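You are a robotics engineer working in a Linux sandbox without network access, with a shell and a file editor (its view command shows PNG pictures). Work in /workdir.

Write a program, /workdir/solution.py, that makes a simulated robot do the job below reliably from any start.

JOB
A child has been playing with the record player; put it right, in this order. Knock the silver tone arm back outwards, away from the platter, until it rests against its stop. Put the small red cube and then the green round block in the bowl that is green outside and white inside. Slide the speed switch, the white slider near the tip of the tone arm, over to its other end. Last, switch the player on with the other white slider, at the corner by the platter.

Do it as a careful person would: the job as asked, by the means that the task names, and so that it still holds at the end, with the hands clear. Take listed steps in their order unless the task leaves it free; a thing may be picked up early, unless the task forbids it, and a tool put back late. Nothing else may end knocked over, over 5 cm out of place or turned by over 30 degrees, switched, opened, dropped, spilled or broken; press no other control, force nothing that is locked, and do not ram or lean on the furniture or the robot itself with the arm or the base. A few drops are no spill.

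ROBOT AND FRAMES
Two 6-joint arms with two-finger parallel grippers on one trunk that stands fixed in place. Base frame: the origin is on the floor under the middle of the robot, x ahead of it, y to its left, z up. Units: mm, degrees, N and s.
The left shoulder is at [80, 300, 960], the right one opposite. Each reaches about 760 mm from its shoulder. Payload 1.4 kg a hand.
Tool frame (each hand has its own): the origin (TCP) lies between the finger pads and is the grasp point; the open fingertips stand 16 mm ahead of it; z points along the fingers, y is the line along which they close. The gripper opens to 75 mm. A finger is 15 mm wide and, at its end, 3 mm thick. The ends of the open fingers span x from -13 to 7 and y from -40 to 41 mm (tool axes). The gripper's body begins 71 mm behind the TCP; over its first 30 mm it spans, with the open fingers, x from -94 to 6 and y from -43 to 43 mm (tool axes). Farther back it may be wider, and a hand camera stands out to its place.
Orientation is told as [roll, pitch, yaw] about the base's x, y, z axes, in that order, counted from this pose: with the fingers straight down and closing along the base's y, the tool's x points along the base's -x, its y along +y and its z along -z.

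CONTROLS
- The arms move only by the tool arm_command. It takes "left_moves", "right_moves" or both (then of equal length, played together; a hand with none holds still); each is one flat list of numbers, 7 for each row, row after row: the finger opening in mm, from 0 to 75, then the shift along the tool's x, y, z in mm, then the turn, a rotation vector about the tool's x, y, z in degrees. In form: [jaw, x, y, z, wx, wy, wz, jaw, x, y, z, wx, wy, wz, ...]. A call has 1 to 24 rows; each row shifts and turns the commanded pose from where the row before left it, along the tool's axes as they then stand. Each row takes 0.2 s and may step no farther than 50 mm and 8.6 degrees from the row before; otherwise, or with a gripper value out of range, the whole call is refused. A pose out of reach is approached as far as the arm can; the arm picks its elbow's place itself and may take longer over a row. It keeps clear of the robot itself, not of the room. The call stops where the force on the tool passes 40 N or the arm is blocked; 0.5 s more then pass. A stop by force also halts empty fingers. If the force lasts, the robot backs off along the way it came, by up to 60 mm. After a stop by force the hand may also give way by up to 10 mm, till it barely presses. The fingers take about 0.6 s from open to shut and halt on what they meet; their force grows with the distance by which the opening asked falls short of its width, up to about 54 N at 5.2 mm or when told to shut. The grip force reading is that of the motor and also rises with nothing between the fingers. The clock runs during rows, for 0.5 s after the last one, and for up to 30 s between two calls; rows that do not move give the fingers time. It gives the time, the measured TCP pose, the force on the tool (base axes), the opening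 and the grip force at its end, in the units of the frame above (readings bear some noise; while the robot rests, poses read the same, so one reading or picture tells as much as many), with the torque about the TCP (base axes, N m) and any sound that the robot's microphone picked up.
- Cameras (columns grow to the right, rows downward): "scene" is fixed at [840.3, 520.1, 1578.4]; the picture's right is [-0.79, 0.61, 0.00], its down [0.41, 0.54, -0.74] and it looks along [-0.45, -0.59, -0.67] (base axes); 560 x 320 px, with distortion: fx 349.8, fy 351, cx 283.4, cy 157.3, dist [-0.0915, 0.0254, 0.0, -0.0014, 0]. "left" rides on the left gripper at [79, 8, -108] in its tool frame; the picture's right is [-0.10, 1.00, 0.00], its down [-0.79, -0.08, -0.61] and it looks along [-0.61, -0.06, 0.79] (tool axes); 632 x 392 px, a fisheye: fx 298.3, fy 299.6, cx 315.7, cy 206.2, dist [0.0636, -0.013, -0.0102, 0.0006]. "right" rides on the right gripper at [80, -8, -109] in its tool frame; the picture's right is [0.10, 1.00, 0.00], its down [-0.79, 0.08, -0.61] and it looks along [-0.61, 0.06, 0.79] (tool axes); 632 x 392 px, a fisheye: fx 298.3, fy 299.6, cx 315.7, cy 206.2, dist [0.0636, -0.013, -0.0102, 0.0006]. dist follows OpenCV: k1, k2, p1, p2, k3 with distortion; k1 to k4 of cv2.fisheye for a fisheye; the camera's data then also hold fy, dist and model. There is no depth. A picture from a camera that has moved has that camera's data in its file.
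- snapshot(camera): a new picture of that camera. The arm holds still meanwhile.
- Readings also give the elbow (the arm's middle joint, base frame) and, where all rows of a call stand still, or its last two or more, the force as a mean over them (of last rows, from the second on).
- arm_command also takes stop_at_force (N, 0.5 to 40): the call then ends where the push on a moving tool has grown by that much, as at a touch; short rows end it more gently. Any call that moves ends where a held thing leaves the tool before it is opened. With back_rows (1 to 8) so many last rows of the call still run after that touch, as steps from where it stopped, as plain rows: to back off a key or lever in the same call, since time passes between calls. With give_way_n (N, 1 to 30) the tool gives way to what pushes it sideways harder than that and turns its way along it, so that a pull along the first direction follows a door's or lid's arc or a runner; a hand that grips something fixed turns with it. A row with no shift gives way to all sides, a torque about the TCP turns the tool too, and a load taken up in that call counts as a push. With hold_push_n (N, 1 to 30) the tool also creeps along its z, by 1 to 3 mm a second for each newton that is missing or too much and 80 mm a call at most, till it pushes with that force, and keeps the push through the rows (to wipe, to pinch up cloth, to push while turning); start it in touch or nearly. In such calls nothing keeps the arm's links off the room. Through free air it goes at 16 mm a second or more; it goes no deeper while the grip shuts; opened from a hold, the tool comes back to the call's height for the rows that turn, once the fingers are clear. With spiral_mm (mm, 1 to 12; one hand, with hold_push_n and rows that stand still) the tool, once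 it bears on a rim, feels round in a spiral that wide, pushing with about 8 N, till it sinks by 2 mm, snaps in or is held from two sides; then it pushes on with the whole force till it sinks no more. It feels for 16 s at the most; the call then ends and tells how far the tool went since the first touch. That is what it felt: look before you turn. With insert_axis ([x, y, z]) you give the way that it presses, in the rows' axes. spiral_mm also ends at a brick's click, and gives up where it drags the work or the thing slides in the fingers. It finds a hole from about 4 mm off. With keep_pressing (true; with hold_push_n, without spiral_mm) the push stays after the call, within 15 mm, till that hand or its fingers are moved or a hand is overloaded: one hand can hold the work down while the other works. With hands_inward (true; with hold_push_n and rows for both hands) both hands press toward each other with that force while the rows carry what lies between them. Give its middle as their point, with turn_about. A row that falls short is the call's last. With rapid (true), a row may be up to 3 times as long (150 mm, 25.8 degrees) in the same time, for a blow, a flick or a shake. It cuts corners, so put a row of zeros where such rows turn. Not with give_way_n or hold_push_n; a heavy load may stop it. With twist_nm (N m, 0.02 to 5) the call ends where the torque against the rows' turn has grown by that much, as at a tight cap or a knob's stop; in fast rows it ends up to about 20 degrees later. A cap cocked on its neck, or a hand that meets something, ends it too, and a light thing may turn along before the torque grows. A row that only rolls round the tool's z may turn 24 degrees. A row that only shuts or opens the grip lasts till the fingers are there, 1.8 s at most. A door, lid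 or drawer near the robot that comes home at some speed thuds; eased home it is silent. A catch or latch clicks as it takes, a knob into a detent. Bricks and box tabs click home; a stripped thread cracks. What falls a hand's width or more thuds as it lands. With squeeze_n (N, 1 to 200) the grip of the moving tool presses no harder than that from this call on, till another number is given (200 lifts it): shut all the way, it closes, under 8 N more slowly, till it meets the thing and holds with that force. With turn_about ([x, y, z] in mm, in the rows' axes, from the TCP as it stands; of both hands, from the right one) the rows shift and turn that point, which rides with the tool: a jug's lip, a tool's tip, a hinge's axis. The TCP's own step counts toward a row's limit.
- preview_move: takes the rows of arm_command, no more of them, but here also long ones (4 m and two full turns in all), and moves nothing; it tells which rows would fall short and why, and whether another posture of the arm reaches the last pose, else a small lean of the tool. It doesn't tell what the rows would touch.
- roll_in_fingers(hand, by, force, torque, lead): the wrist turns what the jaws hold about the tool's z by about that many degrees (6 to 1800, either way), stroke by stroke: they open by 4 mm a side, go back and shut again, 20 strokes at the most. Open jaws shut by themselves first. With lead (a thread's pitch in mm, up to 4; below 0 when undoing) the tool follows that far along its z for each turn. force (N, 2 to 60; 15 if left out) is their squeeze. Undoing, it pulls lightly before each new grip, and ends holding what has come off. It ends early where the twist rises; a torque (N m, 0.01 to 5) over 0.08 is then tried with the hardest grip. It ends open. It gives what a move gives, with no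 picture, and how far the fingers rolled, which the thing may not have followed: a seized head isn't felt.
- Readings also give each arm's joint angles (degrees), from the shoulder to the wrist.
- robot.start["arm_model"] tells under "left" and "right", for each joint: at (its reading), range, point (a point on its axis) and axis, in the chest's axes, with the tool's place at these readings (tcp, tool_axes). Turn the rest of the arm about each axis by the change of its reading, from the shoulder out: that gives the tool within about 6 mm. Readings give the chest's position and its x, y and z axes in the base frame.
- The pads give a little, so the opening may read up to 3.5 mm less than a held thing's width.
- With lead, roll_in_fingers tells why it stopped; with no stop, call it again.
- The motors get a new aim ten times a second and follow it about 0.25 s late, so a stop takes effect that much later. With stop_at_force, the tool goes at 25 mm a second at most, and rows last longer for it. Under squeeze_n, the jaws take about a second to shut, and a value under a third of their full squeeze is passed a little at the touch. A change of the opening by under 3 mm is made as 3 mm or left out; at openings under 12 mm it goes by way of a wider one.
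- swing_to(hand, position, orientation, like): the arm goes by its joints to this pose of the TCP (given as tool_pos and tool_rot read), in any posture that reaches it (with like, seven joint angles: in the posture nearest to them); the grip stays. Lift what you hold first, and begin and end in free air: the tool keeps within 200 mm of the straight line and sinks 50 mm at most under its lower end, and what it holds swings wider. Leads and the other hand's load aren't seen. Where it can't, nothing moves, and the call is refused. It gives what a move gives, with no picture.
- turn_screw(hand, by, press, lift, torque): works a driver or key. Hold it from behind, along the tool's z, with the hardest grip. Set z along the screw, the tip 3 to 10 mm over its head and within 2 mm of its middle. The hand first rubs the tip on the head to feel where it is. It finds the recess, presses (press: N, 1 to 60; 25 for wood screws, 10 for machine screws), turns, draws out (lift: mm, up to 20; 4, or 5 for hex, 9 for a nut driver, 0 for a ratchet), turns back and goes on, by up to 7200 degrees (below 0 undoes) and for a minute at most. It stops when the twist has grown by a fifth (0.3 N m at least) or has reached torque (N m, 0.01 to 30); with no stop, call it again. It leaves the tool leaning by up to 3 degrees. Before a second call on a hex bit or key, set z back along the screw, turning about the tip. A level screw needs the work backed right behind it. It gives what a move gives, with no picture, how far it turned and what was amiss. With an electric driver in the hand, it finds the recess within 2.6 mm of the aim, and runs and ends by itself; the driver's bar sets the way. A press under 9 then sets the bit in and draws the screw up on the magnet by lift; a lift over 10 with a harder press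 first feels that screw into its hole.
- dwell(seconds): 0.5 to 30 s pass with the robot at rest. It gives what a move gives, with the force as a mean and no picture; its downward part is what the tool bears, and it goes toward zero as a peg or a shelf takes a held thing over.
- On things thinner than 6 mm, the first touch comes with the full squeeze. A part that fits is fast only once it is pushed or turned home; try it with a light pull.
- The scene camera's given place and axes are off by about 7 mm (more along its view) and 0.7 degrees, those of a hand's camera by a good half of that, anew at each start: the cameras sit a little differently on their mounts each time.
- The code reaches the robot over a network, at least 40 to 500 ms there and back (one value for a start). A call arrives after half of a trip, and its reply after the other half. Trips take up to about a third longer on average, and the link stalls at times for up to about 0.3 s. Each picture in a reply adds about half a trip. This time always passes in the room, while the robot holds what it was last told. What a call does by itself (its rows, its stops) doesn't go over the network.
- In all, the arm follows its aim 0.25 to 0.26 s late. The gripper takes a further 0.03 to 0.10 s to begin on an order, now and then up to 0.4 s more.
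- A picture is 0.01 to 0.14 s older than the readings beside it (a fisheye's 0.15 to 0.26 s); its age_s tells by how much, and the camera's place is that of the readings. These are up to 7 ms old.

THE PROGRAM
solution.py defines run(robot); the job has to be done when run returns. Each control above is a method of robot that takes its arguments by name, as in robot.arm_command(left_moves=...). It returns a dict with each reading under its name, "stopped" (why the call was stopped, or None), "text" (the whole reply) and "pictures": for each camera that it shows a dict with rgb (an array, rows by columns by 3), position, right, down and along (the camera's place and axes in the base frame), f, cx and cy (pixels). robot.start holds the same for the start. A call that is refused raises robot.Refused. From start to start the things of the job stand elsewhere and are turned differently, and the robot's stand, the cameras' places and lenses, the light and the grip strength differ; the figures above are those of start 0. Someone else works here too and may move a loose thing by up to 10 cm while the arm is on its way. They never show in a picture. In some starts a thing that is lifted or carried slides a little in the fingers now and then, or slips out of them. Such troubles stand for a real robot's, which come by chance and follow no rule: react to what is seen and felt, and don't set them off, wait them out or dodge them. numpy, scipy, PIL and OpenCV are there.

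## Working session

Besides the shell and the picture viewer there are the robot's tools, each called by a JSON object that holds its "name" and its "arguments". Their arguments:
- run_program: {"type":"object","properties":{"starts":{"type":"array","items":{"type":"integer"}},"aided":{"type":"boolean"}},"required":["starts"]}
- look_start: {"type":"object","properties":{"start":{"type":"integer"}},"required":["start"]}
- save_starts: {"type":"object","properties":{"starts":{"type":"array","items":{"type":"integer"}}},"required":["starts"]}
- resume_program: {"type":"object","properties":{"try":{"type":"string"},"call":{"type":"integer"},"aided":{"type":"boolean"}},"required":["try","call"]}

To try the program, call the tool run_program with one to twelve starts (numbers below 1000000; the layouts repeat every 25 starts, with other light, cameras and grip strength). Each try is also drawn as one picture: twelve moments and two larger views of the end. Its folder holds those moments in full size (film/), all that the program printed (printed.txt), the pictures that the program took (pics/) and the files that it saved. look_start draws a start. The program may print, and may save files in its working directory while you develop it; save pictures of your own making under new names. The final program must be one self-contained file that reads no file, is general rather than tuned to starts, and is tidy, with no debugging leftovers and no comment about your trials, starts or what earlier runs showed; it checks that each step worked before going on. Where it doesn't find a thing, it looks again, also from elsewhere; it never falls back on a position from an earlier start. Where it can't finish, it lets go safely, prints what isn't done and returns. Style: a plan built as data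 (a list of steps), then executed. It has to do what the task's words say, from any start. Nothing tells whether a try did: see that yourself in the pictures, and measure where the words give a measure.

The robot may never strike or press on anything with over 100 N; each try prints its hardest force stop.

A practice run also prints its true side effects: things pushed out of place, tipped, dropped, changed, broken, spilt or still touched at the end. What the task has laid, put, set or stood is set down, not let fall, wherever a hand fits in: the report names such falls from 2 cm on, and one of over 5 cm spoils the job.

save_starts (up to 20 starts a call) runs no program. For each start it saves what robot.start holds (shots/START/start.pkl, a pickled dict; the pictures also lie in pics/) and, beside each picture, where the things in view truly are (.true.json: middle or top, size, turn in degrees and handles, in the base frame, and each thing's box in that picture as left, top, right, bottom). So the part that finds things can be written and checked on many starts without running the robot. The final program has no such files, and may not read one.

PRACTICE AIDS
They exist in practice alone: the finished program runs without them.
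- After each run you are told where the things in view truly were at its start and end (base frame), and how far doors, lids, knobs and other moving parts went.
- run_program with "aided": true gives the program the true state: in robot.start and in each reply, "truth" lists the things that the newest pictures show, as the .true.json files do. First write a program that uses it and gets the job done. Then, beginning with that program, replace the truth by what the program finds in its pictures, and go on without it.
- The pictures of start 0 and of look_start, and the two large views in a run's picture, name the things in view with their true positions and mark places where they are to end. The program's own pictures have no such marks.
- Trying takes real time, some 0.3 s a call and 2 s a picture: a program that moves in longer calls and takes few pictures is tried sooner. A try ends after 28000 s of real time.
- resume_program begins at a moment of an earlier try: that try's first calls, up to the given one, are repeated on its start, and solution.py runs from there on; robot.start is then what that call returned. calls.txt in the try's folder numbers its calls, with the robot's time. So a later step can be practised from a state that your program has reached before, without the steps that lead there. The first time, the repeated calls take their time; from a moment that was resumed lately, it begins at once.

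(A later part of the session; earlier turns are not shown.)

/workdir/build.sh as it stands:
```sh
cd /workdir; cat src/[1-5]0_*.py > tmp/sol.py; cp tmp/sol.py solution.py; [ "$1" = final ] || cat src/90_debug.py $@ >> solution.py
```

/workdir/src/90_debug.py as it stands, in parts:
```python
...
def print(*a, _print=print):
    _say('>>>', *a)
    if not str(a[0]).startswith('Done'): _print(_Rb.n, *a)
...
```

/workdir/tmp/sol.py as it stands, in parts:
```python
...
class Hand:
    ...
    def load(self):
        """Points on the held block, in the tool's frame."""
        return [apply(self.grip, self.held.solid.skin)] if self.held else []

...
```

{"name": "run_program", "arguments": {"starts": [2012,64013,700014,3140,58216,140017,9918,420019]}}

```text
start 2012: the program ran to its end; ended at 352 s after 139 calls; force stops 0; side effects: none; picture: runs/025_start2012/film.png
truly, at the start (base frame, mm): record player tone arm middle [737.0, -17.0, 898.0], turned to 22.0 degrees (shut 0.0, open 47.0); cube block middle [627.0, 71.0, 900.0], turned 81.0 degrees; cereal bowl middle [600.0, -207.0, 834.0], turned 12.0 degrees; round block middle [751.0, 173.0, 915.0], turned 132.0 degrees; record player speed switch middle [556.0, 0.0, 874.0], slid to 16.0 (shut 0.0, open 16.0); record player power switch middle [542.0, 285.0, 874.0], slid to 0.0 (shut 0.0, open 16.0); cassette recorder record button middle [609.0, -372.0, 858.0], slid to -0.0 (shut 0.0, open 3.0); cassette recorder rewind button middle [611.0, -402.0, 858.0], slid to -0.0 (shut 0.0, open 3.0); cassette recorder play button middle [612.0, -432.0, 858.0], slid to -0.0 (shut 0.0, open 3.0); cassette recorder stop button middle [614.0, -462.0, 858.0], slid to -0.0 (shut 0.0,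 open 3.0); record player platter middle [688.0, 152.0, 878.0], turned to -0.0 degrees (shut 0.0, open 360.0); cassette recorder middle [717.0, -427.0, 827.0], turned -87.0 degrees; record player middle [690.0, 112.0, 845.0], turned -87.0 degrees; cassette recorder lid middle [731.0, -426.0, 858.0], turned to 0.4 degrees (shut 0.0, open 95.0); sideboard tape top drawer middle [685.0, -326.0, 661.0], slid to 0.0 (shut 0.0, open 350.0); cassette middle [586.0, -609.0, 804.0], turned -82.0 degrees
truly, at the end (base frame, mm): record player tone arm middle [733.0, -46.0, 898.0], turned to 0.0 degrees (shut 0.0, open 47.0); cube block middle [623.0, -204.0, 827.0], turned 12.0 degrees; cereal bowl middle [601.0, -207.0, 834.0], turned 12.0 degrees; round block middle [587.0, -210.0, 838.0], turned 118.0 degrees; record player speed switch middle [555.0, 16.0, 874.0], slid to 0.0 (shut 0.0, open 16.0); record player power switch middle [542.0, 269.0, 874.0], slid to 16.0 (shut 0.0, open 16.0); cassette recorder record button middle [609.0, -372.0, 858.0], slid to -0.0 (shut 0.0, open 3.0); cassette recorder rewind button middle [611.0, -402.0, 858.0], slid to -0.0 (shut 0.0, open 3.0); cassette recorder play button middle [612.0, -432.0, 858.0], slid to -0.0 (shut 0.0, open 3.0); cassette recorder stop button middle [614.0, -462.0, 858.0], slid to -0.0 (shut 0.0, open 3.0); cassette recorder eject button middle [615.0, -492.0, 858.0], slid to -0.0 (shut 0.0, open 3.0); record player platter middle [688.0, 152.0, 878.0], turned to 2740.4 degrees (shut 0.0, open 360.0); cassette recorder lid middle [731.0, -426.0, 858.0], turned to 0.4 degrees (shut 0.0, open 95.0); record player middle [690.0, 112.0, 845.0], turned -87.0 degrees; cassette recorder middle [717.0, -427.0,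 827.0], turned -87.0 degrees; cassette middle [586.0, -609.0, 804.0], turned -82.0 degrees
truly, parts that move: record player tone arm turns from 0 (shut) to 47 (open) degrees: 22 at the start, -0 to 22 on the way, 0 at the end; record player speed switch slides from 0 (shut) to 16 (open) mm: 16 at the start, -0 to 16 on the way, 0 at the end; record player power switch slides from 0 (shut) to 16 (open) mm: 0 at the start, 0 to 16 on the way, 16 at the end; cassette recorder record button slides from 0 (shut) to 3 (open) mm: -0 at the start, -0 to -0 on the way, -0 at the end; cassette recorder rewind button slides from 0 (shut) to 3 (open) mm: -0 at the start, -0 to -0 on the way, -0 at the end; cassette recorder play button slides from 0 (shut) to 3 (open) mm: -0 at the start, -0 to -0 on the way, -0 at the end; cassette recorder stop button slides from 0 (shut) to 3 (open) mm: -0 at the start, -0 to -0 on the way, -0 at the end; record player platter turns from 0 (shut) to 360 (open) degrees: -0 at the start, -30 to 2740.4 on the way, 2740.4 at the end
Done: knock the tone arm back to its stop.
Done: put the red cube in the bowl.
Done: put the green round block in the bowl.
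Done: slide the speed switch to its other end.
Done: switch the player on.

start 64013: the program ran to its end; ended at 612 s after 220 calls; force stops 0; side effects: none; picture: runs/025_start64013/film.png
truly, at the start (base frame, mm): record player tone arm middle [707.0, -90.0, 895.0], turned to 22.0 degrees (shut 0.0, open 47.0); cube block middle [656.0, -14.0, 897.0], turned 156.0 degrees; cereal bowl middle [543.0, -287.0, 831.0], turned 16.0 degrees; round block middle [644.0, 134.0, 912.0], turned -22.0 degrees; record player speed switch middle [526.0, -73.0, 871.0], slid to 16.0 (shut 0.0, open 16.0); record player power switch middle [512.0, 213.0, 871.0], slid to 0.0 (shut 0.0, open 16.0); cassette recorder record button middle [579.0, -445.0, 855.0], slid to -0.0 (shut 0.0, open 3.0); cassette recorder rewind button middle [580.0, -475.0, 855.0], slid to -0.0 (shut 0.0, open 3.0); cassette recorder play button middle [581.0, -505.0, 855.0], slid to -0.0 (shut 0.0, open 3.0); cassette recorder stop button middle [583.0, -535.0, 855.0], slid to -0.0 (shut 0.0, open 3.0); cassette recorder eject button middle [584.0, -565.0, 855.0], slid to -0.0 (shut 0.0, open 3.0); record player platter middle [659.0, 80.0, 875.0], turned to -0.0 degrees (shut 0.0, open 360.0); cassette recorder middle [686.0, -500.0, 825.0], turned -87.0 degrees; sideboard tape top drawer middle [655.0, -398.0, 658.0], slid to 0.0 (shut 0.0, open 350.0); cassette recorder lid middle [701.0, -499.0, 856.0], turned to 0.4 degrees (shut 0.0, open 95.0); record player middle [661.0, 40.0, 842.0], turned -87.0 degrees
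truly, at the end (base frame, mm): record player tone arm middle [703.0, -119.0, 895.0], turned to 0.0 degrees (shut 0.0, open 47.0); cube block middle [554.0, -284.0, 820.0], turned 81.0 degrees; cereal bowl middle [543.0, -287.0, 831.0], turned 17.0 degrees; round block middle [523.0, -288.0, 835.0], turned -86.0 degrees; record player speed switch middle [525.0, -57.0, 871.0], slid to 0.0 (shut 0.0, open 16.0); record player power switch middle [513.0, 197.0, 871.0], slid to 16.0 (shut 0.0, open 16.0); cassette recorder record button middle [579.0, -445.0, 855.0], slid to -0.0 (shut 0.0, open 3.0); cassette recorder rewind button middle [580.0, -475.0, 855.0], slid to -0.0 (shut 0.0, open 3.0); cassette recorder play button middle [581.0, -505.0, 855.0], slid to -0.0 (shut 0.0, open 3.0); cassette recorder stop button middle [583.0, -535.0, 855.0], slid to -0.0 (shut 0.0, open 3.0); record player platter middle [659.0, 80.0, 875.0], turned to 2669.6 degrees (shut 0.0, open 360.0); cassette recorder eject button middle [584.0, -565.0, 855.0], slid to -0.0 (shut 0.0, open 3.0); cassette recorder lid middle [701.0, -499.0, 856.0], turned to 0.4 degrees (shut 0.0, open 95.0); cassette recorder middle [686.0, -500.0, 825.0], turned -87.0 degrees; record player middle [661.0, 40.0, 842.0], turned -87.0 degrees; vinyl record middle [786.0, -285.0, 798.0], turned -57.0 degrees
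truly, parts that move: record player tone arm turns from 0 (shut) to 47 (open) degrees: 22 at the start, -0 to 22 on the way, 0 at the end; record player speed switch slides from 0 (shut) to 16 (open) mm: 16 at the start, -0 to 16 on the way, 0 at the end; record player power switch slides from 0 (shut) to 16 (open) mm: 0 at the start, 0 to 16 on the way, 16 at the end; cassette recorder record button slides from 0 (shut) to 3 (open) mm: -0 at the start, -0 to -0 on the way, -0 at the end; cassette recorder rewind button slides from 0 (shut) to 3 (open) mm: -0 at the start, -0 to -0 on the way, -0 at the end; cassette recorder play button slides from 0 (shut) to 3 (open) mm: -0 at the start, -0 to -0 on the way, -0 at the end; cassette recorder stop button slides from 0 (shut) to 3 (open) mm: -0 at the start, -0 to -0 on the way, -0 at the end; cassette recorder eject button slides from 0 (shut) to 3 (open) mm: -0 at the start, -0 to -0 on the way, -0 at the end
Done: knock the tone arm back to its stop.
Trouble: the hand could not be lined up with its work.
Trouble: the hand could not be lined up with its work.
Done: put the red cube in the bowl.
Done: put the green round block in the bowl.
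Done: slide the speed switch to its other end.
Done: switch the player on.

start 700014: the program ran to its end; ended at 337 s after 130 calls; force stops 0; side effects: none; picture: runs/025_start700014/film.png
truly, at the start (base frame, mm): record player tone arm middle [751.0, -48.0, 903.0], turned to 22.0 degrees (shut 0.0, open 47.0); cube block middle [700.0, 169.0, 904.0], turned -115.0 degrees; cereal bowl middle [594.0, -255.0, 838.0], turned 96.0 degrees; round block middle [625.0, 155.0, 919.0], turned 81.0 degrees; record player speed switch middle [570.0, -40.0, 878.0], slid to 16.0 (shut 0.0, open 16.0); record player power switch middle [542.0, 244.0, 878.0], slid to 0.0 (shut 0.0, open 16.0); cassette recorder record button middle [642.0, -409.0, 862.0], slid to -0.0 (shut 0.0, open 3.0); cassette recorder rewind button middle [645.0, -439.0, 862.0], slid to -0.0 (shut 0.0, open 3.0); cassette recorder play button middle [648.0, -469.0, 862.0], slid to -0.0 (shut 0.0, open 3.0); cassette recorder stop button middle [651.0, -499.0, 862.0], slid to -0.0 (shut 0.0, open 3.0); cassette recorder eject button middle [654.0, -529.0, 862.0], slid to -0.0 (shut 0.0, open 3.0); record player platter middle [695.0, 119.0, 882.0], turned to -0.0 degrees (shut 0.0, open 360.0); record player middle [699.0, 79.0, 849.0], turned -84.0 degrees; sideboard tape top drawer middle [715.0, -359.0, 666.0], slid to 0.0 (shut 0.0, open 350.0); cassette recorder middle [752.0, -458.0, 832.0], turned -84.0 degrees; cassette recorder lid middle [766.0, -457.0, 863.0], turned to 0.4 degrees (shut 0.0, open 95.0)
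truly, at the end (base frame, mm): record player tone arm middle [749.0, -77.0, 903.0], turned to 0.0 degrees (shut 0.0, open 47.0); cube block middle [610.0, -255.0, 829.0], turned -87.0 degrees; cereal bowl middle [595.0, -255.0, 838.0], turned 97.0 degrees; round block middle [577.0, -257.0, 842.0], turned 136.0 degrees; record player speed switch middle [568.0, -25.0, 878.0], slid to 0.0 (shut 0.0, open 16.0); record player power switch middle [543.0, 228.0, 878.0], slid to 16.0 (shut 0.0, open 16.0); cassette recorder record button middle [642.0, -409.0, 862.0], slid to -0.0 (shut 0.0, open 3.0); cassette recorder rewind button middle [645.0, -439.0, 862.0], slid to -0.0 (shut 0.0, open 3.0); cassette recorder play button middle [648.0, -469.0, 862.0], slid to -0.0 (shut 0.0, open 3.0); cassette recorder stop button middle [651.0, -499.0, 862.0], slid to -0.0 (shut 0.0, open 3.0); record player platter middle [695.0, 119.0, 882.0], turned to 2571.5 degrees (shut 0.0, open 360.0); cassette recorder eject button middle [654.0, -529.0, 862.0], slid to -0.0 (shut 0.0, open 3.0); record player middle [699.0, 79.0, 849.0], turned -84.0 degrees; cassette recorder lid middle [766.0, -457.0, 863.0], turned to 0.4 degrees (shut 0.0, open 95.0); cassette recorder middle [752.0, -458.0, 832.0], turned -84.0 degrees
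truly, parts that move: record player tone arm turns from 0 (shut) to 47 (open) degrees: 22 at the start, -0 to 22 on the way, 0 at the end; record player speed switch slides from 0 (shut) to 16 (open) mm: 16 at the start, -0 to 16 on the way, 0 at the end; record player power switch slides from 0 (shut) to 16 (open) mm: 0 at the start, 0 to 16 on the way, 16 at the end; cassette recorder record button slides from 0 (shut) to 3 (open) mm: -0 at the start, -0 to -0 on the way, -0 at the end; cassette recorder rewind button slides from 0 (shut) to 3 (open) mm: -0 at the start, -0 to -0 on the way, -0 at the end; cassette recorder play button slides from 0 (shut) to 3 (open) mm: -0 at the start, -0 to -0 on the way, -0 at the end; cassette recorder stop button slides from 0 (shut) to 3 (open) mm: -0 at the start, -0 to -0 on the way, -0 at the end; cassette recorder eject button slides from 0 (shut) to 3 (open) mm: -0 at the start, -0 to -0 on the way, -0 at the end
Done: knock the tone arm back to its stop.
Done: put the red cube in the bowl.
Done: put the green round block in the bowl.
Done: slide the speed switch to its other end.
Done: switch the player on.

start 3140: the program ran to its end; ended at 240 s after 97 calls; force stops 0; side effects: none; picture: runs/025_start3140/film.png
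truly, at the start (base frame, mm): record player tone arm middle [821.0, -67.0, 888.0], turned to 22.0 degrees (shut 0.0, open 47.0); cube block middle [765.0, 64.0, 890.0], turned -147.0 degrees; cereal bowl middle [796.0, -311.0, 824.0], turned 122.0 degrees; round block middle [624.0, 91.0, 905.0], turned 130.0 degrees; record player speed switch middle [664.0, -158.0, 864.0], slid to 16.0 (shut 0.0, open 16.0); record player power switch middle [486.0, 67.0, 864.0], slid to 0.0 (shut 0.0, open 16.0); paper shredder switch middle [407.0, 240.0, 517.0], slid to 0.0 (shut 0.0, open 16.0); record player platter middle [683.0, 43.0, 868.0], turned to -0.0 degrees (shut 0.0, open 360.0); record player middle [708.0, 12.0, 835.0], turned -52.0 degrees
truly, at the end (base frame, mm): record player tone arm middle [834.0, -92.0, 888.0], turned to 0.0 degrees (shut 0.0, open 47.0); cube block middle [644.0, -108.0, 872.0], turned -20.0 degrees; cereal bowl middle [796.0, -311.0, 824.0], turned 122.0 degrees; round block middle [677.0, -32.0, 905.0], turned -106.0 degrees; record player speed switch middle [664.0, -158.0, 864.0], slid to 16.0 (shut 0.0, open 16.0); record player power switch middle [486.0, 67.0, 864.0], slid to 0.0 (shut 0.0, open 16.0); record player platter middle [683.0, 43.0, 868.0], turned to -124.2 degrees (shut 0.0, open 360.0)
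truly, parts that move: record player tone arm turns from 0 (shut) to 47 (open) degrees: 22 at the start, -0 to 22 on the way, 0 at the end; record player speed switch slides from 0 (shut) to 16 (open) mm: 16 at the start, 16 to 16 on the way, 16 at the end; record player power switch slides from 0 (shut) to 16 (open) mm: 0 at the start, 0 to 0 on the way, 0 at the end; paper shredder switch slides from 0 (shut) to 16 (open) mm: 0 at the start, 0 to 0 on the way, 0 at the end; record player platter turns from 0 (shut) to 360 (open) degrees: -0 at the start, -124.8 to 1 on the way, -124.2 at the end; record player cue lever slides from 0 (shut) to 16 (open) mm: 0 at the start, 0 to 0 on the way, 0 at the end; cassette recorder record button slides from 0 (shut) to 3 (open) mm: -0 at the start, -0 to -0 on the way, -0 at the end; cassette recorder rewind button slides from 0 (shut) to 3 (open) mm: -0 at the start, -0 to -0 on the way, -0 at the end
Done: knock the tone arm back to its stop.
Trouble: no hand can get there.
Trouble: no hand can get there.
Trouble: no hand can get there.
Trouble: no hand can get there.
Trouble: no hand can get there.
Trouble: no hand can get there.
Trouble: no hand can get there.
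Trouble: no hand can get there.
Trouble: no hand can get there.
Not done: put the red cube in the bowl.
Not done: put the green round block in the bowl.
Not done: slide the speed switch to its other end.
Not done: switch the player on.

start 58216: the program ran to its end; ended at 335 s after 118 calls; force stops 0; side effects: none; picture: runs/025_start58216/film.png
truly, at the start (base frame, mm): record player tone arm middle [729.0, -52.0, 906.0], turned to 22.0 degrees (shut 0.0, open 47.0); cube block middle [692.0, 184.0, 908.0], turned -134.0 degrees; cereal bowl middle [581.0, -232.0, 842.0], turned 166.0 degrees; round block middle [653.0, 35.0, 923.0], turned -108.0 degrees; record player speed switch middle [549.0, -25.0, 881.0], slid to 16.0 (shut 0.0, open 16.0); record player power switch middle [551.0, 261.0, 881.0], slid to 0.0 (shut 0.0, open 16.0); cassette recorder record button middle [582.0, -399.0, 866.0], slid to -0.0 (shut 0.0, open 3.0); cassette recorder rewind button middle [582.0, -429.0, 866.0], slid to -0.0 (shut 0.0, open 3.0); cassette recorder eject button middle [581.0, -519.0, 866.0], slid to -0.0 (shut 0.0, open 3.0); cassette recorder middle [686.0, -460.0, 835.0], turned -90.0 degrees; cassette recorder lid middle [701.0, -460.0, 866.0], turned to 0.4 degrees (shut 0.0, open 95.0); record player platter middle [690.0, 120.0, 885.0], turned to -0.0 degrees (shut 0.0, open 360.0); sideboard tape top drawer middle [660.0, -357.0, 669.0], slid to 0.0 (shut 0.0, open 350.0); record player middle [690.0, 80.0, 853.0], turned -90.0 degrees; cassette middle [545.0, -634.0, 812.0], turned -85.0 degrees; vinyl record middle [798.0, -251.0, 808.0], turned -60.0 degrees
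truly, at the end (base frame, mm): record player tone arm middle [723.0, -80.0, 906.0], turned to 0.0 degrees (shut 0.0, open 47.0); cube block middle [606.0, -231.0, 835.0], turned -174.0 degrees; cereal bowl middle [582.0, -233.0, 842.0], turned 167.0 degrees; round block middle [569.0, -236.0, 846.0], turned -134.0 degrees; record player speed switch middle [549.0, -9.0, 881.0], slid to 0.0 (shut 0.0, open 16.0); record player power switch middle [551.0, 245.0, 881.0], slid to 16.0 (shut 0.0, open 16.0); cassette recorder record button middle [582.0, -399.0, 866.0], slid to -0.0 (shut 0.0, open 3.0); cassette recorder rewind button middle [582.0, -429.0, 866.0], slid to -0.0 (shut 0.0, open 3.0); cassette recorder play button middle [581.0, -459.0, 866.0], slid to -0.0 (shut 0.0, open 3.0); cassette recorder stop button middle [581.0, -489.0, 866.0], slid to -0.0 (shut 0.0, open 3.0); cassette recorder eject button middle [581.0, -519.0, 866.0], slid to -0.0 (shut 0.0, open 3.0); record player platter middle [690.0, 120.0, 885.0], turned to 2818.5 degrees (shut 0.0, open 360.0); cassette recorder lid middle [701.0, -460.0, 866.0], turned to 0.4 degrees (shut 0.0, open 95.0); cassette recorder middle [686.0, -460.0, 835.0], turned -90.0 degrees; record player middle [690.0, 80.0, 853.0], turned -90.0 degrees; cassette middle [545.0, -634.0, 812.0], turned -85.0 degrees
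truly, parts that move: record player tone arm turns from 0 (shut) to 47 (open) degrees: 22 at the start, -0 to 22 on the way, 0 at the end; record player speed switch slides from 0 (shut) to 16 (open) mm: 16 at the start, -0 to 16 on the way, 0 at the end; record player power switch slides from 0 (shut) to 16 (open) mm: 0 at the start, 0 to 16 on the way, 16 at the end; cassette recorder record button slides from 0 (shut) to 3 (open) mm: -0 at the start, -0 to -0 on the way, -0 at the end; cassette recorder rewind button slides from 0 (shut) to 3 (open) mm: -0 at the start, -0 to -0 on the way, -0 at the end; cassette recorder eject button slides from 0 (shut) to 3 (open) mm: -0 at the start, -0 to -0 on the way, -0 at the end; cassette recorder lid turns from 0 (shut) to 95 (open) degrees: 0.4 at the start, 0.4 to 0.4 on the way, 0.4 at the end; record player platter turns from 0 (shut) to 360 (open) degrees: -0 at the start, -5.4 to 2818.5 on the way, 2818.5 at the end
Done: knock the tone arm back to its stop.
Done: put the red cube in the bowl.
Done: put the green round block in the bowl.
Done: slide the speed switch to its other end.
Done: switch the player on.

start 140017: the program ran to its end; ended at 287 s after 114 calls; force stops 0; side effects: none; picture: runs/025_start140017/film.png
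truly, at the start (base frame, mm): record player tone arm middle [740.0, -83.0, 906.0], turned to 22.0 degrees (shut 0.0, open 47.0); cube block middle [690.0, 131.0, 908.0], turned 44.0 degrees; cereal bowl middle [555.0, -282.0, 842.0], turned 174.0 degrees; round block middle [706.0, 187.0, 923.0], turned 131.0 degrees; record player speed switch middle [560.0, -53.0, 882.0], slid to 16.0 (shut 0.0, open 16.0); record player power switch middle [567.0, 233.0, 882.0], slid to 0.0 (shut 0.0, open 16.0); cassette recorder record button middle [587.0, -427.0, 866.0], slid to -0.0 (shut 0.0, open 3.0); cassette recorder rewind button middle [586.0, -457.0, 866.0], slid to -0.0 (shut 0.0, open 3.0); cassette recorder play button middle [585.0, -487.0, 866.0], slid to -0.0 (shut 0.0, open 3.0); cassette recorder stop button middle [585.0, -517.0, 866.0], slid to -0.0 (shut 0.0, open 3.0); cassette recorder eject button middle [584.0, -547.0, 866.0], slid to -0.0 (shut 0.0, open 3.0); cassette recorder middle [690.0, -490.0, 835.0], turned -91.0 degrees; sideboard tape top drawer middle [666.0, -386.0, 669.0], slid to 0.0 (shut 0.0, open 350.0); cassette recorder lid middle [704.0, -490.0, 866.0], turned to 0.4 degrees (shut 0.0, open 95.0); record player platter middle [704.0, 90.0, 885.0], turned to -0.0 degrees (shut 0.0, open 360.0); record player middle [703.0, 50.0, 853.0], turned -91.0 degrees
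truly, at the end (base frame, mm): record player tone arm middle [733.0, -111.0, 906.0], turned to 0.0 degrees (shut 0.0, open 47.0); cube block middle [574.0, -281.0, 834.0], turned -4.0 degrees; cereal bowl middle [555.0, -282.0, 842.0], turned 175.0 degrees; round block middle [536.0, -284.0, 846.0], turned 83.0 degrees; record player speed switch middle [561.0, -37.0, 882.0], slid to 0.0 (shut 0.0, open 16.0); record player power switch middle [567.0, 217.0, 882.0], slid to 16.0 (shut 0.0, open 16.0); cassette recorder record button middle [587.0, -427.0, 866.0], slid to -0.0 (shut 0.0, open 3.0); cassette recorder rewind button middle [586.0, -457.0, 866.0], slid to -0.0 (shut 0.0, open 3.0); cassette recorder play button middle [585.0, -487.0, 866.0], slid to -0.0 (shut 0.0, open 3.0); cassette recorder stop button middle [585.0, -517.0, 866.0], slid to -0.0 (shut 0.0, open 3.0); cassette recorder eject button middle [584.0, -547.0, 866.0], slid to -0.0 (shut 0.0, open 3.0); record player platter middle [704.0, 90.0, 885.0], turned to 2386.1 degrees (shut 0.0, open 360.0); cassette recorder lid middle [704.0, -490.0, 866.0], turned to 0.4 degrees (shut 0.0, open 95.0); cassette recorder middle [690.0, -490.0, 835.0], turned -91.0 degrees; record player middle [703.0, 50.0, 853.0], turned -91.0 degrees; vinyl record middle [805.0, -282.0, 809.0], turned -61.0 degrees
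truly, parts that move: record player tone arm turns from 0 (shut) to 47 (open) degrees: 22 at the start, -0 to 22 on the way, 0 at the end; record player speed switch slides from 0 (shut) to 16 (open) mm: 16 at the start, -0 to 16 on the way, 0 at the end; record player power switch slides from 0 (shut) to 16 (open) mm: 0 at the start, 0 to 16 on the way, 16 at the end; cassette recorder record button slides from 0 (shut) to 3 (open) mm: -0 at the start, -0 to -0 on the way, -0 at the end; cassette recorder rewind button slides from 0 (shut) to 3 (open) mm: -0 at the start, -0 to -0 on the way, -0 at the end; cassette recorder play button slides from 0 (shut) to 3 (open) mm: -0 at the start, -0 to -0 on the way, -0 at the end; cassette recorder stop button slides from 0 (shut) to 3 (open) mm: -0 at the start, -0 to -0 on the way, -0 at the end; cassette recorder eject button slides from 0 (shut) to 3 (open) mm: -0 at the start, -0 to -0 on the way, -0 at the end
Done: knock the tone arm back to its stop.
Done: put the red cube in the bowl.
Done: put the green round block in the bowl.
Done: slide the speed switch to its other end.
Done: switch the player on.

start 9918: the program ran to its end; ended at 387 s after 153 calls; force stops 0; side effects: none; picture: runs/025_start9918/film.png
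truly, at the start (base frame, mm): record player tone arm middle [786.0, -55.0, 896.0], turned to 22.0 degrees (shut 0.0, open 47.0); cube block middle [787.0, 67.0, 897.0], turned -176.0 degrees; cereal bowl middle [629.0, -243.0, 831.0], turned -83.0 degrees; round block middle [740.0, 161.0, 912.0], turned -30.0 degrees; record player speed switch middle [608.0, -19.0, 871.0], slid to 16.0 (shut 0.0, open 16.0); record player power switch middle [625.0, 267.0, 871.0], slid to 0.0 (shut 0.0, open 16.0); cassette recorder record button middle [621.0, -394.0, 855.0], slid to -0.0 (shut 0.0, open 3.0); cassette recorder rewind button middle [619.0, -424.0, 855.0], slid to -0.0 (shut 0.0, open 3.0); cassette recorder play button middle [617.0, -454.0, 855.0], slid to -0.0 (shut 0.0, open 3.0); cassette recorder stop button middle [615.0, -484.0, 855.0], slid to -0.0 (shut 0.0, open 3.0); cassette recorder eject button middle [614.0, -514.0, 855.0], slid to -0.0 (shut 0.0, open 3.0); cassette recorder middle [722.0, -460.0, 825.0], turned -93.0 degrees; cassette recorder lid middle [736.0, -461.0, 856.0], turned to 0.4 degrees (shut 0.0, open 95.0); cassette middle [572.0, -627.0, 802.0], turned -88.0 degrees; sideboard tape top drawer middle [701.0, -356.0, 659.0], slid to 0.0 (shut 0.0, open 350.0); record player platter middle [756.0, 119.0, 875.0], turned to -0.0 degrees (shut 0.0, open 360.0)
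truly, at the end (base frame, mm): record player tone arm middle [779.0, -83.0, 896.0], turned to 0.0 degrees (shut 0.0, open 47.0); cube block middle [649.0, -242.0, 824.0], turned 98.0 degrees; cereal bowl middle [630.0, -243.0, 831.0], turned -83.0 degrees; round block middle [612.0, -245.0, 835.0], turned -43.0 degrees; record player speed switch middle [609.0, -3.0, 871.0], slid to 0.0 (shut 0.0, open 16.0); record player power switch middle [624.0, 251.0, 871.0], slid to 16.0 (shut 0.0, open 16.0); cassette recorder record button middle [621.0, -394.0, 855.0], slid to -0.0 (shut 0.0, open 3.0); cassette recorder rewind button middle [619.0, -424.0, 855.0], slid to -0.0 (shut 0.0, open 3.0); cassette recorder play button middle [617.0, -454.0, 855.0], slid to -0.0 (shut 0.0, open 3.0); cassette recorder stop button middle [615.0, -484.0, 855.0], slid to -0.0 (shut 0.0, open 3.0); cassette recorder eject button middle [614.0, -514.0, 855.0], slid to -0.0 (shut 0.0, open 3.0); cassette recorder lid middle [736.0, -461.0, 856.0], turned to 0.4 degrees (shut 0.0, open 95.0); cassette recorder middle [722.0, -460.0, 825.0], turned -93.0 degrees; record player platter middle [756.0, 119.0, 875.0], turned to 2855.1 degrees (shut 0.0, open 360.0); cassette middle [572.0, -627.0, 802.0], turned -88.0 degrees; record player middle [754.0, 79.0, 842.0], turned -93.0 degrees
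truly, parts that move: record player tone arm turns from 0 (shut) to 47 (open) degrees: 22 at the start, -0 to 22 on the way, 0 at the end; record player speed switch slides from 0 (shut) to 16 (open) mm: 16 at the start, -0 to 16 on the way, 0 at the end; record player power switch slides from 0 (shut) to 16 (open) mm: 0 at the start, 0 to 16 on the way, 16 at the end; cassette recorder record button slides from 0 (shut) to 3 (open) mm: -0 at the start, -0 to -0 on the way, -0 at the end; cassette recorder rewind button slides from 0 (shut) to 3 (open) mm: -0 at the start, -0 to -0 on the way, -0 at the end; cassette recorder play button slides from 0 (shut) to 3 (open) mm: -0 at the start, -0 to -0 on the way, -0 at the end; cassette recorder stop button slides from 0 (shut) to 3 (open) mm: -0 at the start, -0 to -0 on the way, -0 at the end; cassette recorder eject button slides from 0 (shut) to 3 (open) mm: -0 at the start, -0 to -0 on the way, -0 at the end
Done: knock the tone arm back to its stop.
Done: put the red cube in the bowl.
Done: put the green round block in the bowl.
Done: slide the speed switch to its other end.
Done: switch the player on.

start 420019: the program ran to its end; ended at 338 s after 136 calls; force stops 0; side effects: none; picture: runs/025_start420019/film.png
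truly, at the start (base frame, mm): record player tone arm middle [733.0, -46.0, 889.0], turned to 22.0 degrees (shut 0.0, open 47.0); cube block middle [741.0, 65.0, 891.0], turned -127.0 degrees; cereal bowl middle [577.0, -251.0, 825.0], turned -86.0 degrees; round block middle [769.0, 141.0, 906.0], turned -25.0 degrees; record player speed switch middle [554.0, -14.0, 864.0], slid to 16.0 (shut 0.0, open 16.0); record player power switch middle [565.0, 272.0, 864.0], slid to 0.0 (shut 0.0, open 16.0); cassette recorder record button middle [576.0, -389.0, 849.0], slid to -0.0 (shut 0.0, open 3.0); cassette recorder rewind button middle [575.0, -419.0, 849.0], slid to -0.0 (shut 0.0, open 3.0); cassette recorder play button middle [574.0, -449.0, 849.0], slid to -0.0 (shut 0.0, open 3.0); cassette recorder stop button middle [573.0, -479.0, 849.0], slid to -0.0 (shut 0.0, open 3.0); cassette recorder eject button middle [572.0, -509.0, 849.0], slid to -0.0 (shut 0.0, open 3.0); cassette recorder middle [679.0, -453.0, 818.0], turned -92.0 degrees; cassette recorder lid middle [693.0, -453.0, 849.0], turned to 0.4 degrees (shut 0.0, open 95.0); sideboard tape top drawer middle [656.0, -349.0, 652.0], slid to 0.0 (shut 0.0, open 350.0); record player platter middle [700.0, 127.0, 868.0], turned to -0.0 degrees (shut 0.0, open 360.0); cassette middle [533.0, -623.0, 795.0], turned -87.0 degrees
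truly, at the end (base frame, mm): record player tone arm middle [727.0, -74.0, 889.0], turned to 0.0 degrees (shut 0.0, open 47.0); cube block middle [570.0, -261.0, 814.0], turned 18.0 degrees; cereal bowl middle [577.0, -250.0, 825.0], turned -89.0 degrees; round block middle [582.0, -233.0, 832.0], turned -156.0 degrees; record player speed switch middle [555.0, 2.0, 864.0], slid to 0.0 (shut 0.0, open 16.0); record player power switch middle [564.0, 256.0, 864.0], slid to 16.0 (shut 0.0, open 16.0); cassette recorder record button middle [576.0, -389.0, 849.0], slid to -0.0 (shut 0.0, open 3.0); cassette recorder rewind button middle [575.0, -419.0, 849.0], slid to -0.0 (shut 0.0, open 3.0); cassette recorder play button middle [574.0, -449.0, 849.0], slid to -0.0 (shut 0.0, open 3.0); cassette recorder stop button middle [573.0, -479.0, 849.0], slid to -0.0 (shut 0.0, open 3.0); cassette recorder eject button middle [572.0, -509.0, 849.0], slid to -0.0 (shut 0.0, open 3.0); cassette recorder lid middle [693.0, -453.0, 849.0], turned to 0.4 degrees (shut 0.0, open 95.0); cassette recorder middle [679.0, -453.0, 818.0], turned -92.0 degrees; record player platter middle [700.0, 127.0, 868.0], turned to 2771.1 degrees (shut 0.0, open 360.0); record player middle [698.0, 87.0, 836.0], turned -92.0 degrees; cassette middle [533.0, -623.0, 795.0], turned -87.0 degrees
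truly, parts that move: record player tone arm turns from 0 (shut) to 47 (open) degrees: 22 at the start, -0 to 22 on the way, 0 at the end; record player speed switch slides from 0 (shut) to 16 (open) mm: 16 at the start, -0 to 16 on the way, 0 at the end; record player power switch slides from 0 (shut) to 16 (open) mm: 0 at the start, 0 to 16 on the way, 16 at the end; cassette recorder record button slides from 0 (shut) to 3 (open) mm: -0 at the start, -0 to -0 on the way, -0 at the end; cassette recorder rewind button slides from 0 (shut) to 3 (open) mm: -0 at the start, -0 to -0 on the way, -0 at the end; cassette recorder play button slides from 0 (shut) to 3 (open) mm: -0 at the start, -0 to -0 on the way, -0 at the end; cassette recorder stop button slides from 0 (shut) to 3 (open) mm: -0 at the start, -0 to -0 on the way, -0 at the end; cassette recorder eject button slides from 0 (shut) to 3 (open) mm: -0 at the start, -0 to -0 on the way, -0 at the end
Done: knock the tone arm back to its stop.
Done: put the red cube in the bowl.
Done: put the green round block in the bowl.
Done: slide the speed switch to its other end.
Done: switch the player on.
```

```bash
cd /workdir && sh build.sh; ls runs | grep -E "start(15|40|115|215|315)$"
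```

```text
011_start15
```

{"name": "run_program", "arguments": {"starts": [3140,64013], "aided": true}}

```text
start 3140: the program ran to its end; ended at 183 s after 80 calls; force stops 0; side effects: none; picture: runs/026_start3140/film.png
truly, at the start (base frame, mm): record player tone arm middle [821.0, -67.0, 888.0], turned to 22.0 degrees (shut 0.0, open 47.0); cube block middle [765.0, 64.0, 890.0], turned -147.0 degrees; cereal bowl middle [796.0, -311.0, 824.0], turned 122.0 degrees; round block middle [624.0, 91.0, 905.0], turned 130.0 degrees; record player speed switch middle [664.0, -158.0, 864.0], slid to 16.0 (shut 0.0, open 16.0); record player power switch middle [486.0, 67.0, 864.0], slid to 0.0 (shut 0.0, open 16.0); paper shredder switch middle [407.0, 240.0, 517.0], slid to 0.0 (shut 0.0, open 16.0); record player platter middle [683.0, 43.0, 868.0], turned to -0.0 degrees (shut 0.0, open 360.0); record player middle [708.0, 12.0, 835.0], turned -52.0 degrees
truly, at the end (base frame, mm): record player tone arm middle [834.0, -92.0, 888.0], turned to 0.0 degrees (shut 0.0, open 47.0); cube block middle [644.0, -105.0, 872.0], turned -11.0 degrees; cereal bowl middle [796.0, -311.0, 824.0], turned 122.0 degrees; round block middle [670.0, -31.0, 905.0], turned -111.0 degrees; record player speed switch middle [664.0, -158.0, 864.0], slid to 16.0 (shut 0.0, open 16.0); record player power switch middle [486.0, 67.0, 864.0], slid to 0.0 (shut 0.0, open 16.0); record player platter middle [683.0, 43.0, 868.0], turned to -118.8 degrees (shut 0.0, open 360.0)
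truly, parts that move: record player tone arm turns from 0 (shut) to 47 (open) degrees: 22 at the start, -0 to 22 on the way, 0 at the end; record player speed switch slides from 0 (shut) to 16 (open) mm: 16 at the start, 16 to 16 on the way, 16 at the end; record player power switch slides from 0 (shut) to 16 (open) mm: 0 at the start, 0 to 0 on the way, 0 at the end; paper shredder switch slides from 0 (shut) to 16 (open) mm: 0 at the start, 0 to 0 on the way, 0 at the end; record player platter turns from 0 (shut) to 360 (open) degrees: -0 at the start, -118.8 to 1.3 on the way, -118.8 at the end; record player cue lever slides from 0 (shut) to 16 (open) mm: 0 at the start, 0 to 0 on the way, 0 at the end; cassette recorder record button slides from 0 (shut) to 3 (open) mm: -0 at the start, -0 to -0 on the way, -0 at the end; cassette recorder rewind button slides from 0 (shut) to 3 (open) mm: -0 at the start, -0 to -0 on the way, -0 at the end
63 Trouble: no hand can get there.
65 Trouble: no hand can get there.
67 Trouble: no hand can get there.
69 Trouble: no hand can get there.
71 Trouble: no hand can get there.
73 Trouble: no hand can get there.
75 Trouble: no hand can get there.
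77 Trouble: no hand can get there.
79 Trouble: no hand can get there.
80 Not done: put the red cube in the bowl.
80 Not done: put the green round block in the bowl.
80 Not done: slide the speed switch to its other end.
80 Not done: switch the player on.
80 pics 26 cpu 37

start 64013: the program ran to its end; ended at 280 s after 117 calls; force stops 0; side effects: none; picture: runs/026_start64013/film.png
truly, at the start (base frame, mm): record player tone arm middle [707.0, -90.0, 895.0], turned to 22.0 degrees (shut 0.0, open 47.0); cube block middle [656.0, -14.0, 897.0], turned 156.0 degrees; cereal bowl middle [543.0, -287.0, 831.0], turned 16.0 degrees; round block middle [644.0, 134.0, 912.0], turned -22.0 degrees; record player speed switch middle [526.0, -73.0, 871.0], slid to 16.0 (shut 0.0, open 16.0); record player power switch middle [512.0, 213.0, 871.0], slid to 0.0 (shut 0.0, open 16.0); cassette recorder record button middle [579.0, -445.0, 855.0], slid to -0.0 (shut 0.0, open 3.0); cassette recorder rewind button middle [580.0, -475.0, 855.0], slid to -0.0 (shut 0.0, open 3.0); cassette recorder play button middle [581.0, -505.0, 855.0], slid to -0.0 (shut 0.0, open 3.0); cassette recorder stop button middle [583.0, -535.0, 855.0], slid to -0.0 (shut 0.0, open 3.0); cassette recorder eject button middle [584.0, -565.0, 855.0], slid to -0.0 (shut 0.0, open 3.0); record player platter middle [659.0, 80.0, 875.0], turned to -0.0 degrees (shut 0.0, open 360.0); cassette recorder middle [686.0, -500.0, 825.0], turned -87.0 degrees; sideboard tape top drawer middle [655.0, -398.0, 658.0], slid to 0.0 (shut 0.0, open 350.0); cassette recorder lid middle [701.0, -499.0, 856.0], turned to 0.4 degrees (shut 0.0, open 95.0); record player middle [661.0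, 40.0, 842.0], turned -87.0 degrees
truly, at the end (base frame, mm): record player tone arm middle [703.0, -119.0, 895.0], turned to 0.0 degrees (shut 0.0, open 47.0); cube block middle [556.0, -288.0, 820.0], turned 96.0 degrees; cereal bowl middle [544.0, -287.0, 831.0], turned 16.0 degrees; round block middle [524.0, -287.0, 835.0], turned -88.0 degrees; record player speed switch middle [525.0, -57.0, 871.0], slid to 0.0 (shut 0.0, open 16.0); record player power switch middle [513.0, 197.0, 871.0], slid to 16.0 (shut 0.0, open 16.0); cassette recorder record button middle [579.0, -445.0, 855.0], slid to -0.0 (shut 0.0, open 3.0); cassette recorder rewind button middle [580.0, -475.0, 855.0], slid to -0.0 (shut 0.0, open 3.0); cassette recorder play button middle [581.0, -505.0, 855.0], slid to -0.0 (shut 0.0, open 3.0); cassette recorder stop button middle [583.0, -535.0, 855.0], slid to -0.0 (shut 0.0, open 3.0); record player platter middle [659.0, 80.0, 875.0], turned to 2665.0 degrees (shut 0.0, open 360.0); cassette recorder eject button middle [584.0, -565.0, 855.0], slid to -0.0 (shut 0.0, open 3.0); cassette recorder lid middle [701.0, -499.0, 856.0], turned to 0.4 degrees (shut 0.0, open 95.0); cassette recorder middle [686.0, -500.0, 825.0], turned -87.0 degrees; record player middle [661.0, 40.0, 842.0], turned -87.0 degrees; vinyl record middle [786.0, -285.0, 798.0], turned -57.0 degrees
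truly, parts that move: record player tone arm turns from 0 (shut) to 47 (open) degrees: 22 at the start, -0 to 22 on the way, 0 at the end; record player speed switch slides from 0 (shut) to 16 (open) mm: 16 at the start, -0 to 16 on the way, 0 at the end; record player power switch slides from 0 (shut) to 16 (open) mm: 0 at the start, 0 to 16 on the way, 16 at the end; cassette recorder record button slides from 0 (shut) to 3 (open) mm: -0 at the start, -0 to -0 on the way, -0 at the end; cassette recorder rewind button slides from 0 (shut) to 3 (open) mm: -0 at the start, -0 to -0 on the way, -0 at the end; cassette recorder play button slides from 0 (shut) to 3 (open) mm: -0 at the start, -0 to -0 on the way, -0 at the end; cassette recorder stop button slides from 0 (shut) to 3 (open) mm: -0 at the start, -0 to -0 on the way, -0 at the end; cassette recorder eject button slides from 0 (shut) to 3 (open) mm: -0 at the start, -0 to -0 on the way, -0 at the end
117 pics 28 cpu 32
```

```bash
cd /workdir && grep -E "plan |bowl|jaws" runs/026_start3140/log.txt | cut -c1-150 | head -34; echo; grep -E "plan " runs/011_start15/log.txt | cut -c1-120 | sed -n 5,22p
```

```text
3|5    sees bowl[-131.7,-340.9,-0.1] gre[-16.8,72.8,45.0]y5 up1.00 red[76.9,-36.7,29.9]y87 up1.00
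4|5    sees arm22.0 bowl[-135.7,-346.3,1.3] gre[-18.7,74.0,44.9]y89 up1.00 red[73.2,-35.0,30.0]y87 up1.00
4|5 plan plan_tone_arm_push cost 7.7 turn 0 r[-67.8,-96.2,32.7]h-20 t60 0.5s
6|12    sees bowl[-133.6,-342.7,-0.3] red[79.8,-33.5,30.2]y3 up1.00
6|12 plan plan_tone_arm_push cost 9.6 turn 0 r[-67.8,-96.2,32.7]h-20 t60 0.7s
8|15 plan plan_tone_arm_push cost 7.8 turn 0 r[-67.8,-96.2,32.7]h-20 t60 0.4s
16|38    sees arm0.7 bowl[-131.1,-346.8,-1.4] gre[-16.9,73.9,44.8]y80 up1.00 red[76.3,-35.2,29.9]y85 up1.00 speed-145.6
16|38 plan plan_grasp cost 11.8 turn 120 l[-8.9,86.5,35.9]h-65 t60 0.8s
16|38 plan plan_platter_stroke cost 4.9 turn 0 l[16.2,112.2,32.4]h-53 t35 0.5s
16|38 plan plan_platter_stroke cost 4.9 turn 0 l[16.2,112.2,32.4]h-53 t35 0.5s
19|48 plan plan_platter_stroke cost 5.0 turn 0 l[16.2,112.2,32.4]h-53 t35 0.5s
21|51 plan plan_platter_stroke cost 3.6 turn 0 l[16.2,112.2,32.4]h-53 t35 0.5s
30|72    sees bowl[-133.0,-343.8,0.6] gre[-73.4,24.7,44.8]y88 up1.00 red[69.0,47.5,30.0]y48 up1.00
30|72 plan plan_grasp cost 10.8 turn 0 l[67.3,50.0,42.0]h-56 t60 0.8s
32|76 plan plan_grasp cost 9.2 turn 0 l[65.9,53.6,42.1]h-68 t60 0.8s
34|80 plan plan_grasp cost 10.8 turn 0 l[69.1,53.9,41.7]h-51 t60 0.8s
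38|89    sees bowl[-132.8,-344.0,-0.1] gre[-72.8,24.9,44.7]y87 up1.00 red[69.8,47.5,29.9]y55 up1.00
38|89 plan plan_grasp cost 10.8 turn 60 l[-7.5,87.0,35.9]h-65 t60 0.8s
38|89 plan plan_platter_stroke cost 4.9 turn 0 l[-14.2,113.4,32.4]h-56 t35 0.5s
38|89 plan plan_platter_stroke cost 4.9 turn 0 l[-14.2,113.4,32.4]h-56 t35 0.5s
40|94 plan plan_platter_stroke cost 3.5 turn 0 l[1.0,113.9,32.4]h-55 t35 0.5s
49|115    sees bowl[-132.1,-345.0,0.3] gre[-56.8,-50.7,44.9]y0 up1.00 red[-7.0,85.1,30.0]y24 up1.00
49|115 plan plan_grasp cost 6.9 turn 0 l[-8.2,87.9,36.0]h-66 t60 0.4s
51|119 plan plan_grasp cost 7.5 turn 0 l[-8.0,86.4,36.4]h-77 t60 0.6s
53|125   jaws 0 [-7.8,85.8,35.6]h-77 t60 F[-2.2,1.0,0.8] w29.2
54|127 plan plan_deck_drop cost 138.9 turn 0 l[-125.9,-84.9,18.1]h-60 t64 0.1s
57|134 plan plan_deck_drop cost 132.2 turn 0 l[-126.7,-84.5,17.3]h-60 t64 0.1s
62|149   jaws 53 [-127.3,-87.3,24.5]h-60 t64 F[0.2,-0.4,-0.3] w53.3
63|152 plan plan_grasp cost inf turn 0 None 0.9s
65|156    sees bowl[-132.5,-344.7,0.8] gre[-56.7,-50.6,44.9]y89 up1.00 red[-123.5,-92.7,11.9]y39 up1.00
65|156 plan plan_grasp cost inf turn 0 None 1.0s
67|159    sees bowl[-132.4,-344.6,0.9] gre[-56.8,-50.6,44.9]y88 up1.00 red[-123.4,-92.8,11.9]y39 up1.00
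67|159 plan plan_grasp cost inf turn 0 None 1.0s
69|162    sees bowl[-132.3,-344.4,1.0] gre[-56.8,-50.7,44.9]y89 up1.00 red[-123.4,-92.6,11.9]y39 up1.00

16|43 plan plan_platter_stroke cost 5.7 turn 0 r[-59.8,-95.0,31.4]h25 t44 0.8s
16|43 plan plan_platter_stroke cost 5.7 turn 0 r[-59.8,-95.0,31.4]h25 t44 0.8s
18|49 plan plan_platter_stroke cost 4.3 turn 0 r[-59.8,-95.0,31.4]h25 t44 0.8s
27|74 plan plan_grasp cost 6.9 turn -60 r[-77.7,-41.1,36.0]h49 t48 0.2s
27|74 plan plan_platter_stroke cost 5.4 turn 0 r[-59.8,-94.9,31.4]h25 t44 0.8s
27|74 plan plan_platter_stroke cost 5.4 turn 0 r[-59.8,-94.9,31.4]h25 t44 0.9s
29|80 plan plan_platter_stroke cost 3.9 turn 0 r[-59.8,-94.9,31.4]h25 t44 0.8s
36|100 plan plan_grasp cost 2.9 turn 0 r[-75.9,-38.9,35.3]h47 t48 0.0s
38|104 plan plan_grasp cost 1.3 turn 0 r[-76.9,-38.6,35.8]h46 t48 0.0s
41|114 plan plan_bowl_drop cost 6.0 turn 0 r[-105.9,-346.2,-40.1]h1 t40 0.4s
44|124 plan plan_bowl_drop cost 6.8 turn 0 r[-101.8,-344.6,-36.7]h1 t41 0.4s
51|144 plan plan_grasp cost 8.7 turn -100 r[-48.3,-60.6,60.9]h27 t52 0.5s
51|144 plan plan_platter_stroke cost 5.4 turn 0 r[-59.8,-94.9,31.4]h25 t44 0.8s
51|144 plan plan_platter_stroke cost 5.4 turn 0 r[-59.8,-94.9,31.4]h25 t44 0.8s
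53|152 plan plan_platter_stroke cost 3.9 turn 0 r[-59.8,-94.9,31.4]h25 t44 0.8s
59|171 plan plan_grasp cost 7.9 turn -50 r[-45.4,-64.6,60.8]h26 t52 0.4s
59|171 plan plan_platter_stroke cost 3.9 turn 0 r[-59.8,-94.9,31.4]h25 t44 0.8s
59|171 plan plan_platter_stroke cost 3.9 turn 0 r[-59.8,-94.9,31.4]h25 t44 0.8s
```

```bash
cd /workdir && ls runs/025_start64013/pics | grep png | sed 's/.png//' | tr '\n' ' '; python3 - <<'EOF'
import json,glob
for f in sorted(glob.glob('/workdir/runs/025_start64013/pics/*.json'))[6:24]:
    d=json.load(open(f)); print(f.split('/')[-1][:-5],[round(x) for x in d['position']],[round(x,2) for x in d['along']])
EOF
```

```text
000_left 000_right 000_scene 004_left 005_right 008_right 013_left 015_left 027_left 030_left 032_left 035_left 043_left 046_left 050_right 055_left 059_right 063_left 067_right 071_left 075_right 079_left 083_right 087_left 091_right 095_left 099_right 101_right 105_left 109_right 112_left 116_right 120_left 123_right 127_left 131_right 134_left 138_right 141_left 145_right 148_left 152_right 154_right 156_right 160_left 162_left 167_left 178_right 181_right 187_right 196_right 199_left 201_left 207_left 217_right 219_right 225_right 235_right 237_right 239_right 249_right 252_left 254_left 264_left 013_left [430, 58, 986] [0.86, -0.51, 0.01]
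015_left [452, 54, 947] [0.86, -0.51, -0.0]
027_left [397, 74, 1081] [0.78, -0.59, -0.2]
030_left [409, 165, 1000] [0.83, -0.41, -0.39]
032_left [409, 140, 998] [0.8, -0.45, -0.39]
035_left [419, 115, 998] [0.78, -0.49, -0.39]
043_left [404, 142, 999] [0.79, -0.45, -0.41]
046_left [399, 109, 1084] [0.83, -0.53, -0.2]
050_right [494, -122, 1000] [0.78, 0.62, -0.11]
055_left [486, 108, 998] [0.76, -0.65, -0.06]
059_right [496, -124, 998] [0.75, 0.65, -0.1]
063_left [487, 107, 997] [0.76, -0.65, -0.06]
067_right [494, -122, 998] [0.77, 0.63, -0.1]
071_left [485, 108, 997] [0.76, -0.65, -0.07]
075_right [495, -124, 998] [0.76, 0.64, -0.1]
079_left [485, 107, 997] [0.76, -0.65, -0.06]
083_right [495, -123, 998] [0.76, 0.64, -0.1]
087_left [485, 108, 998] [0.76, -0.65, -0.06]
```

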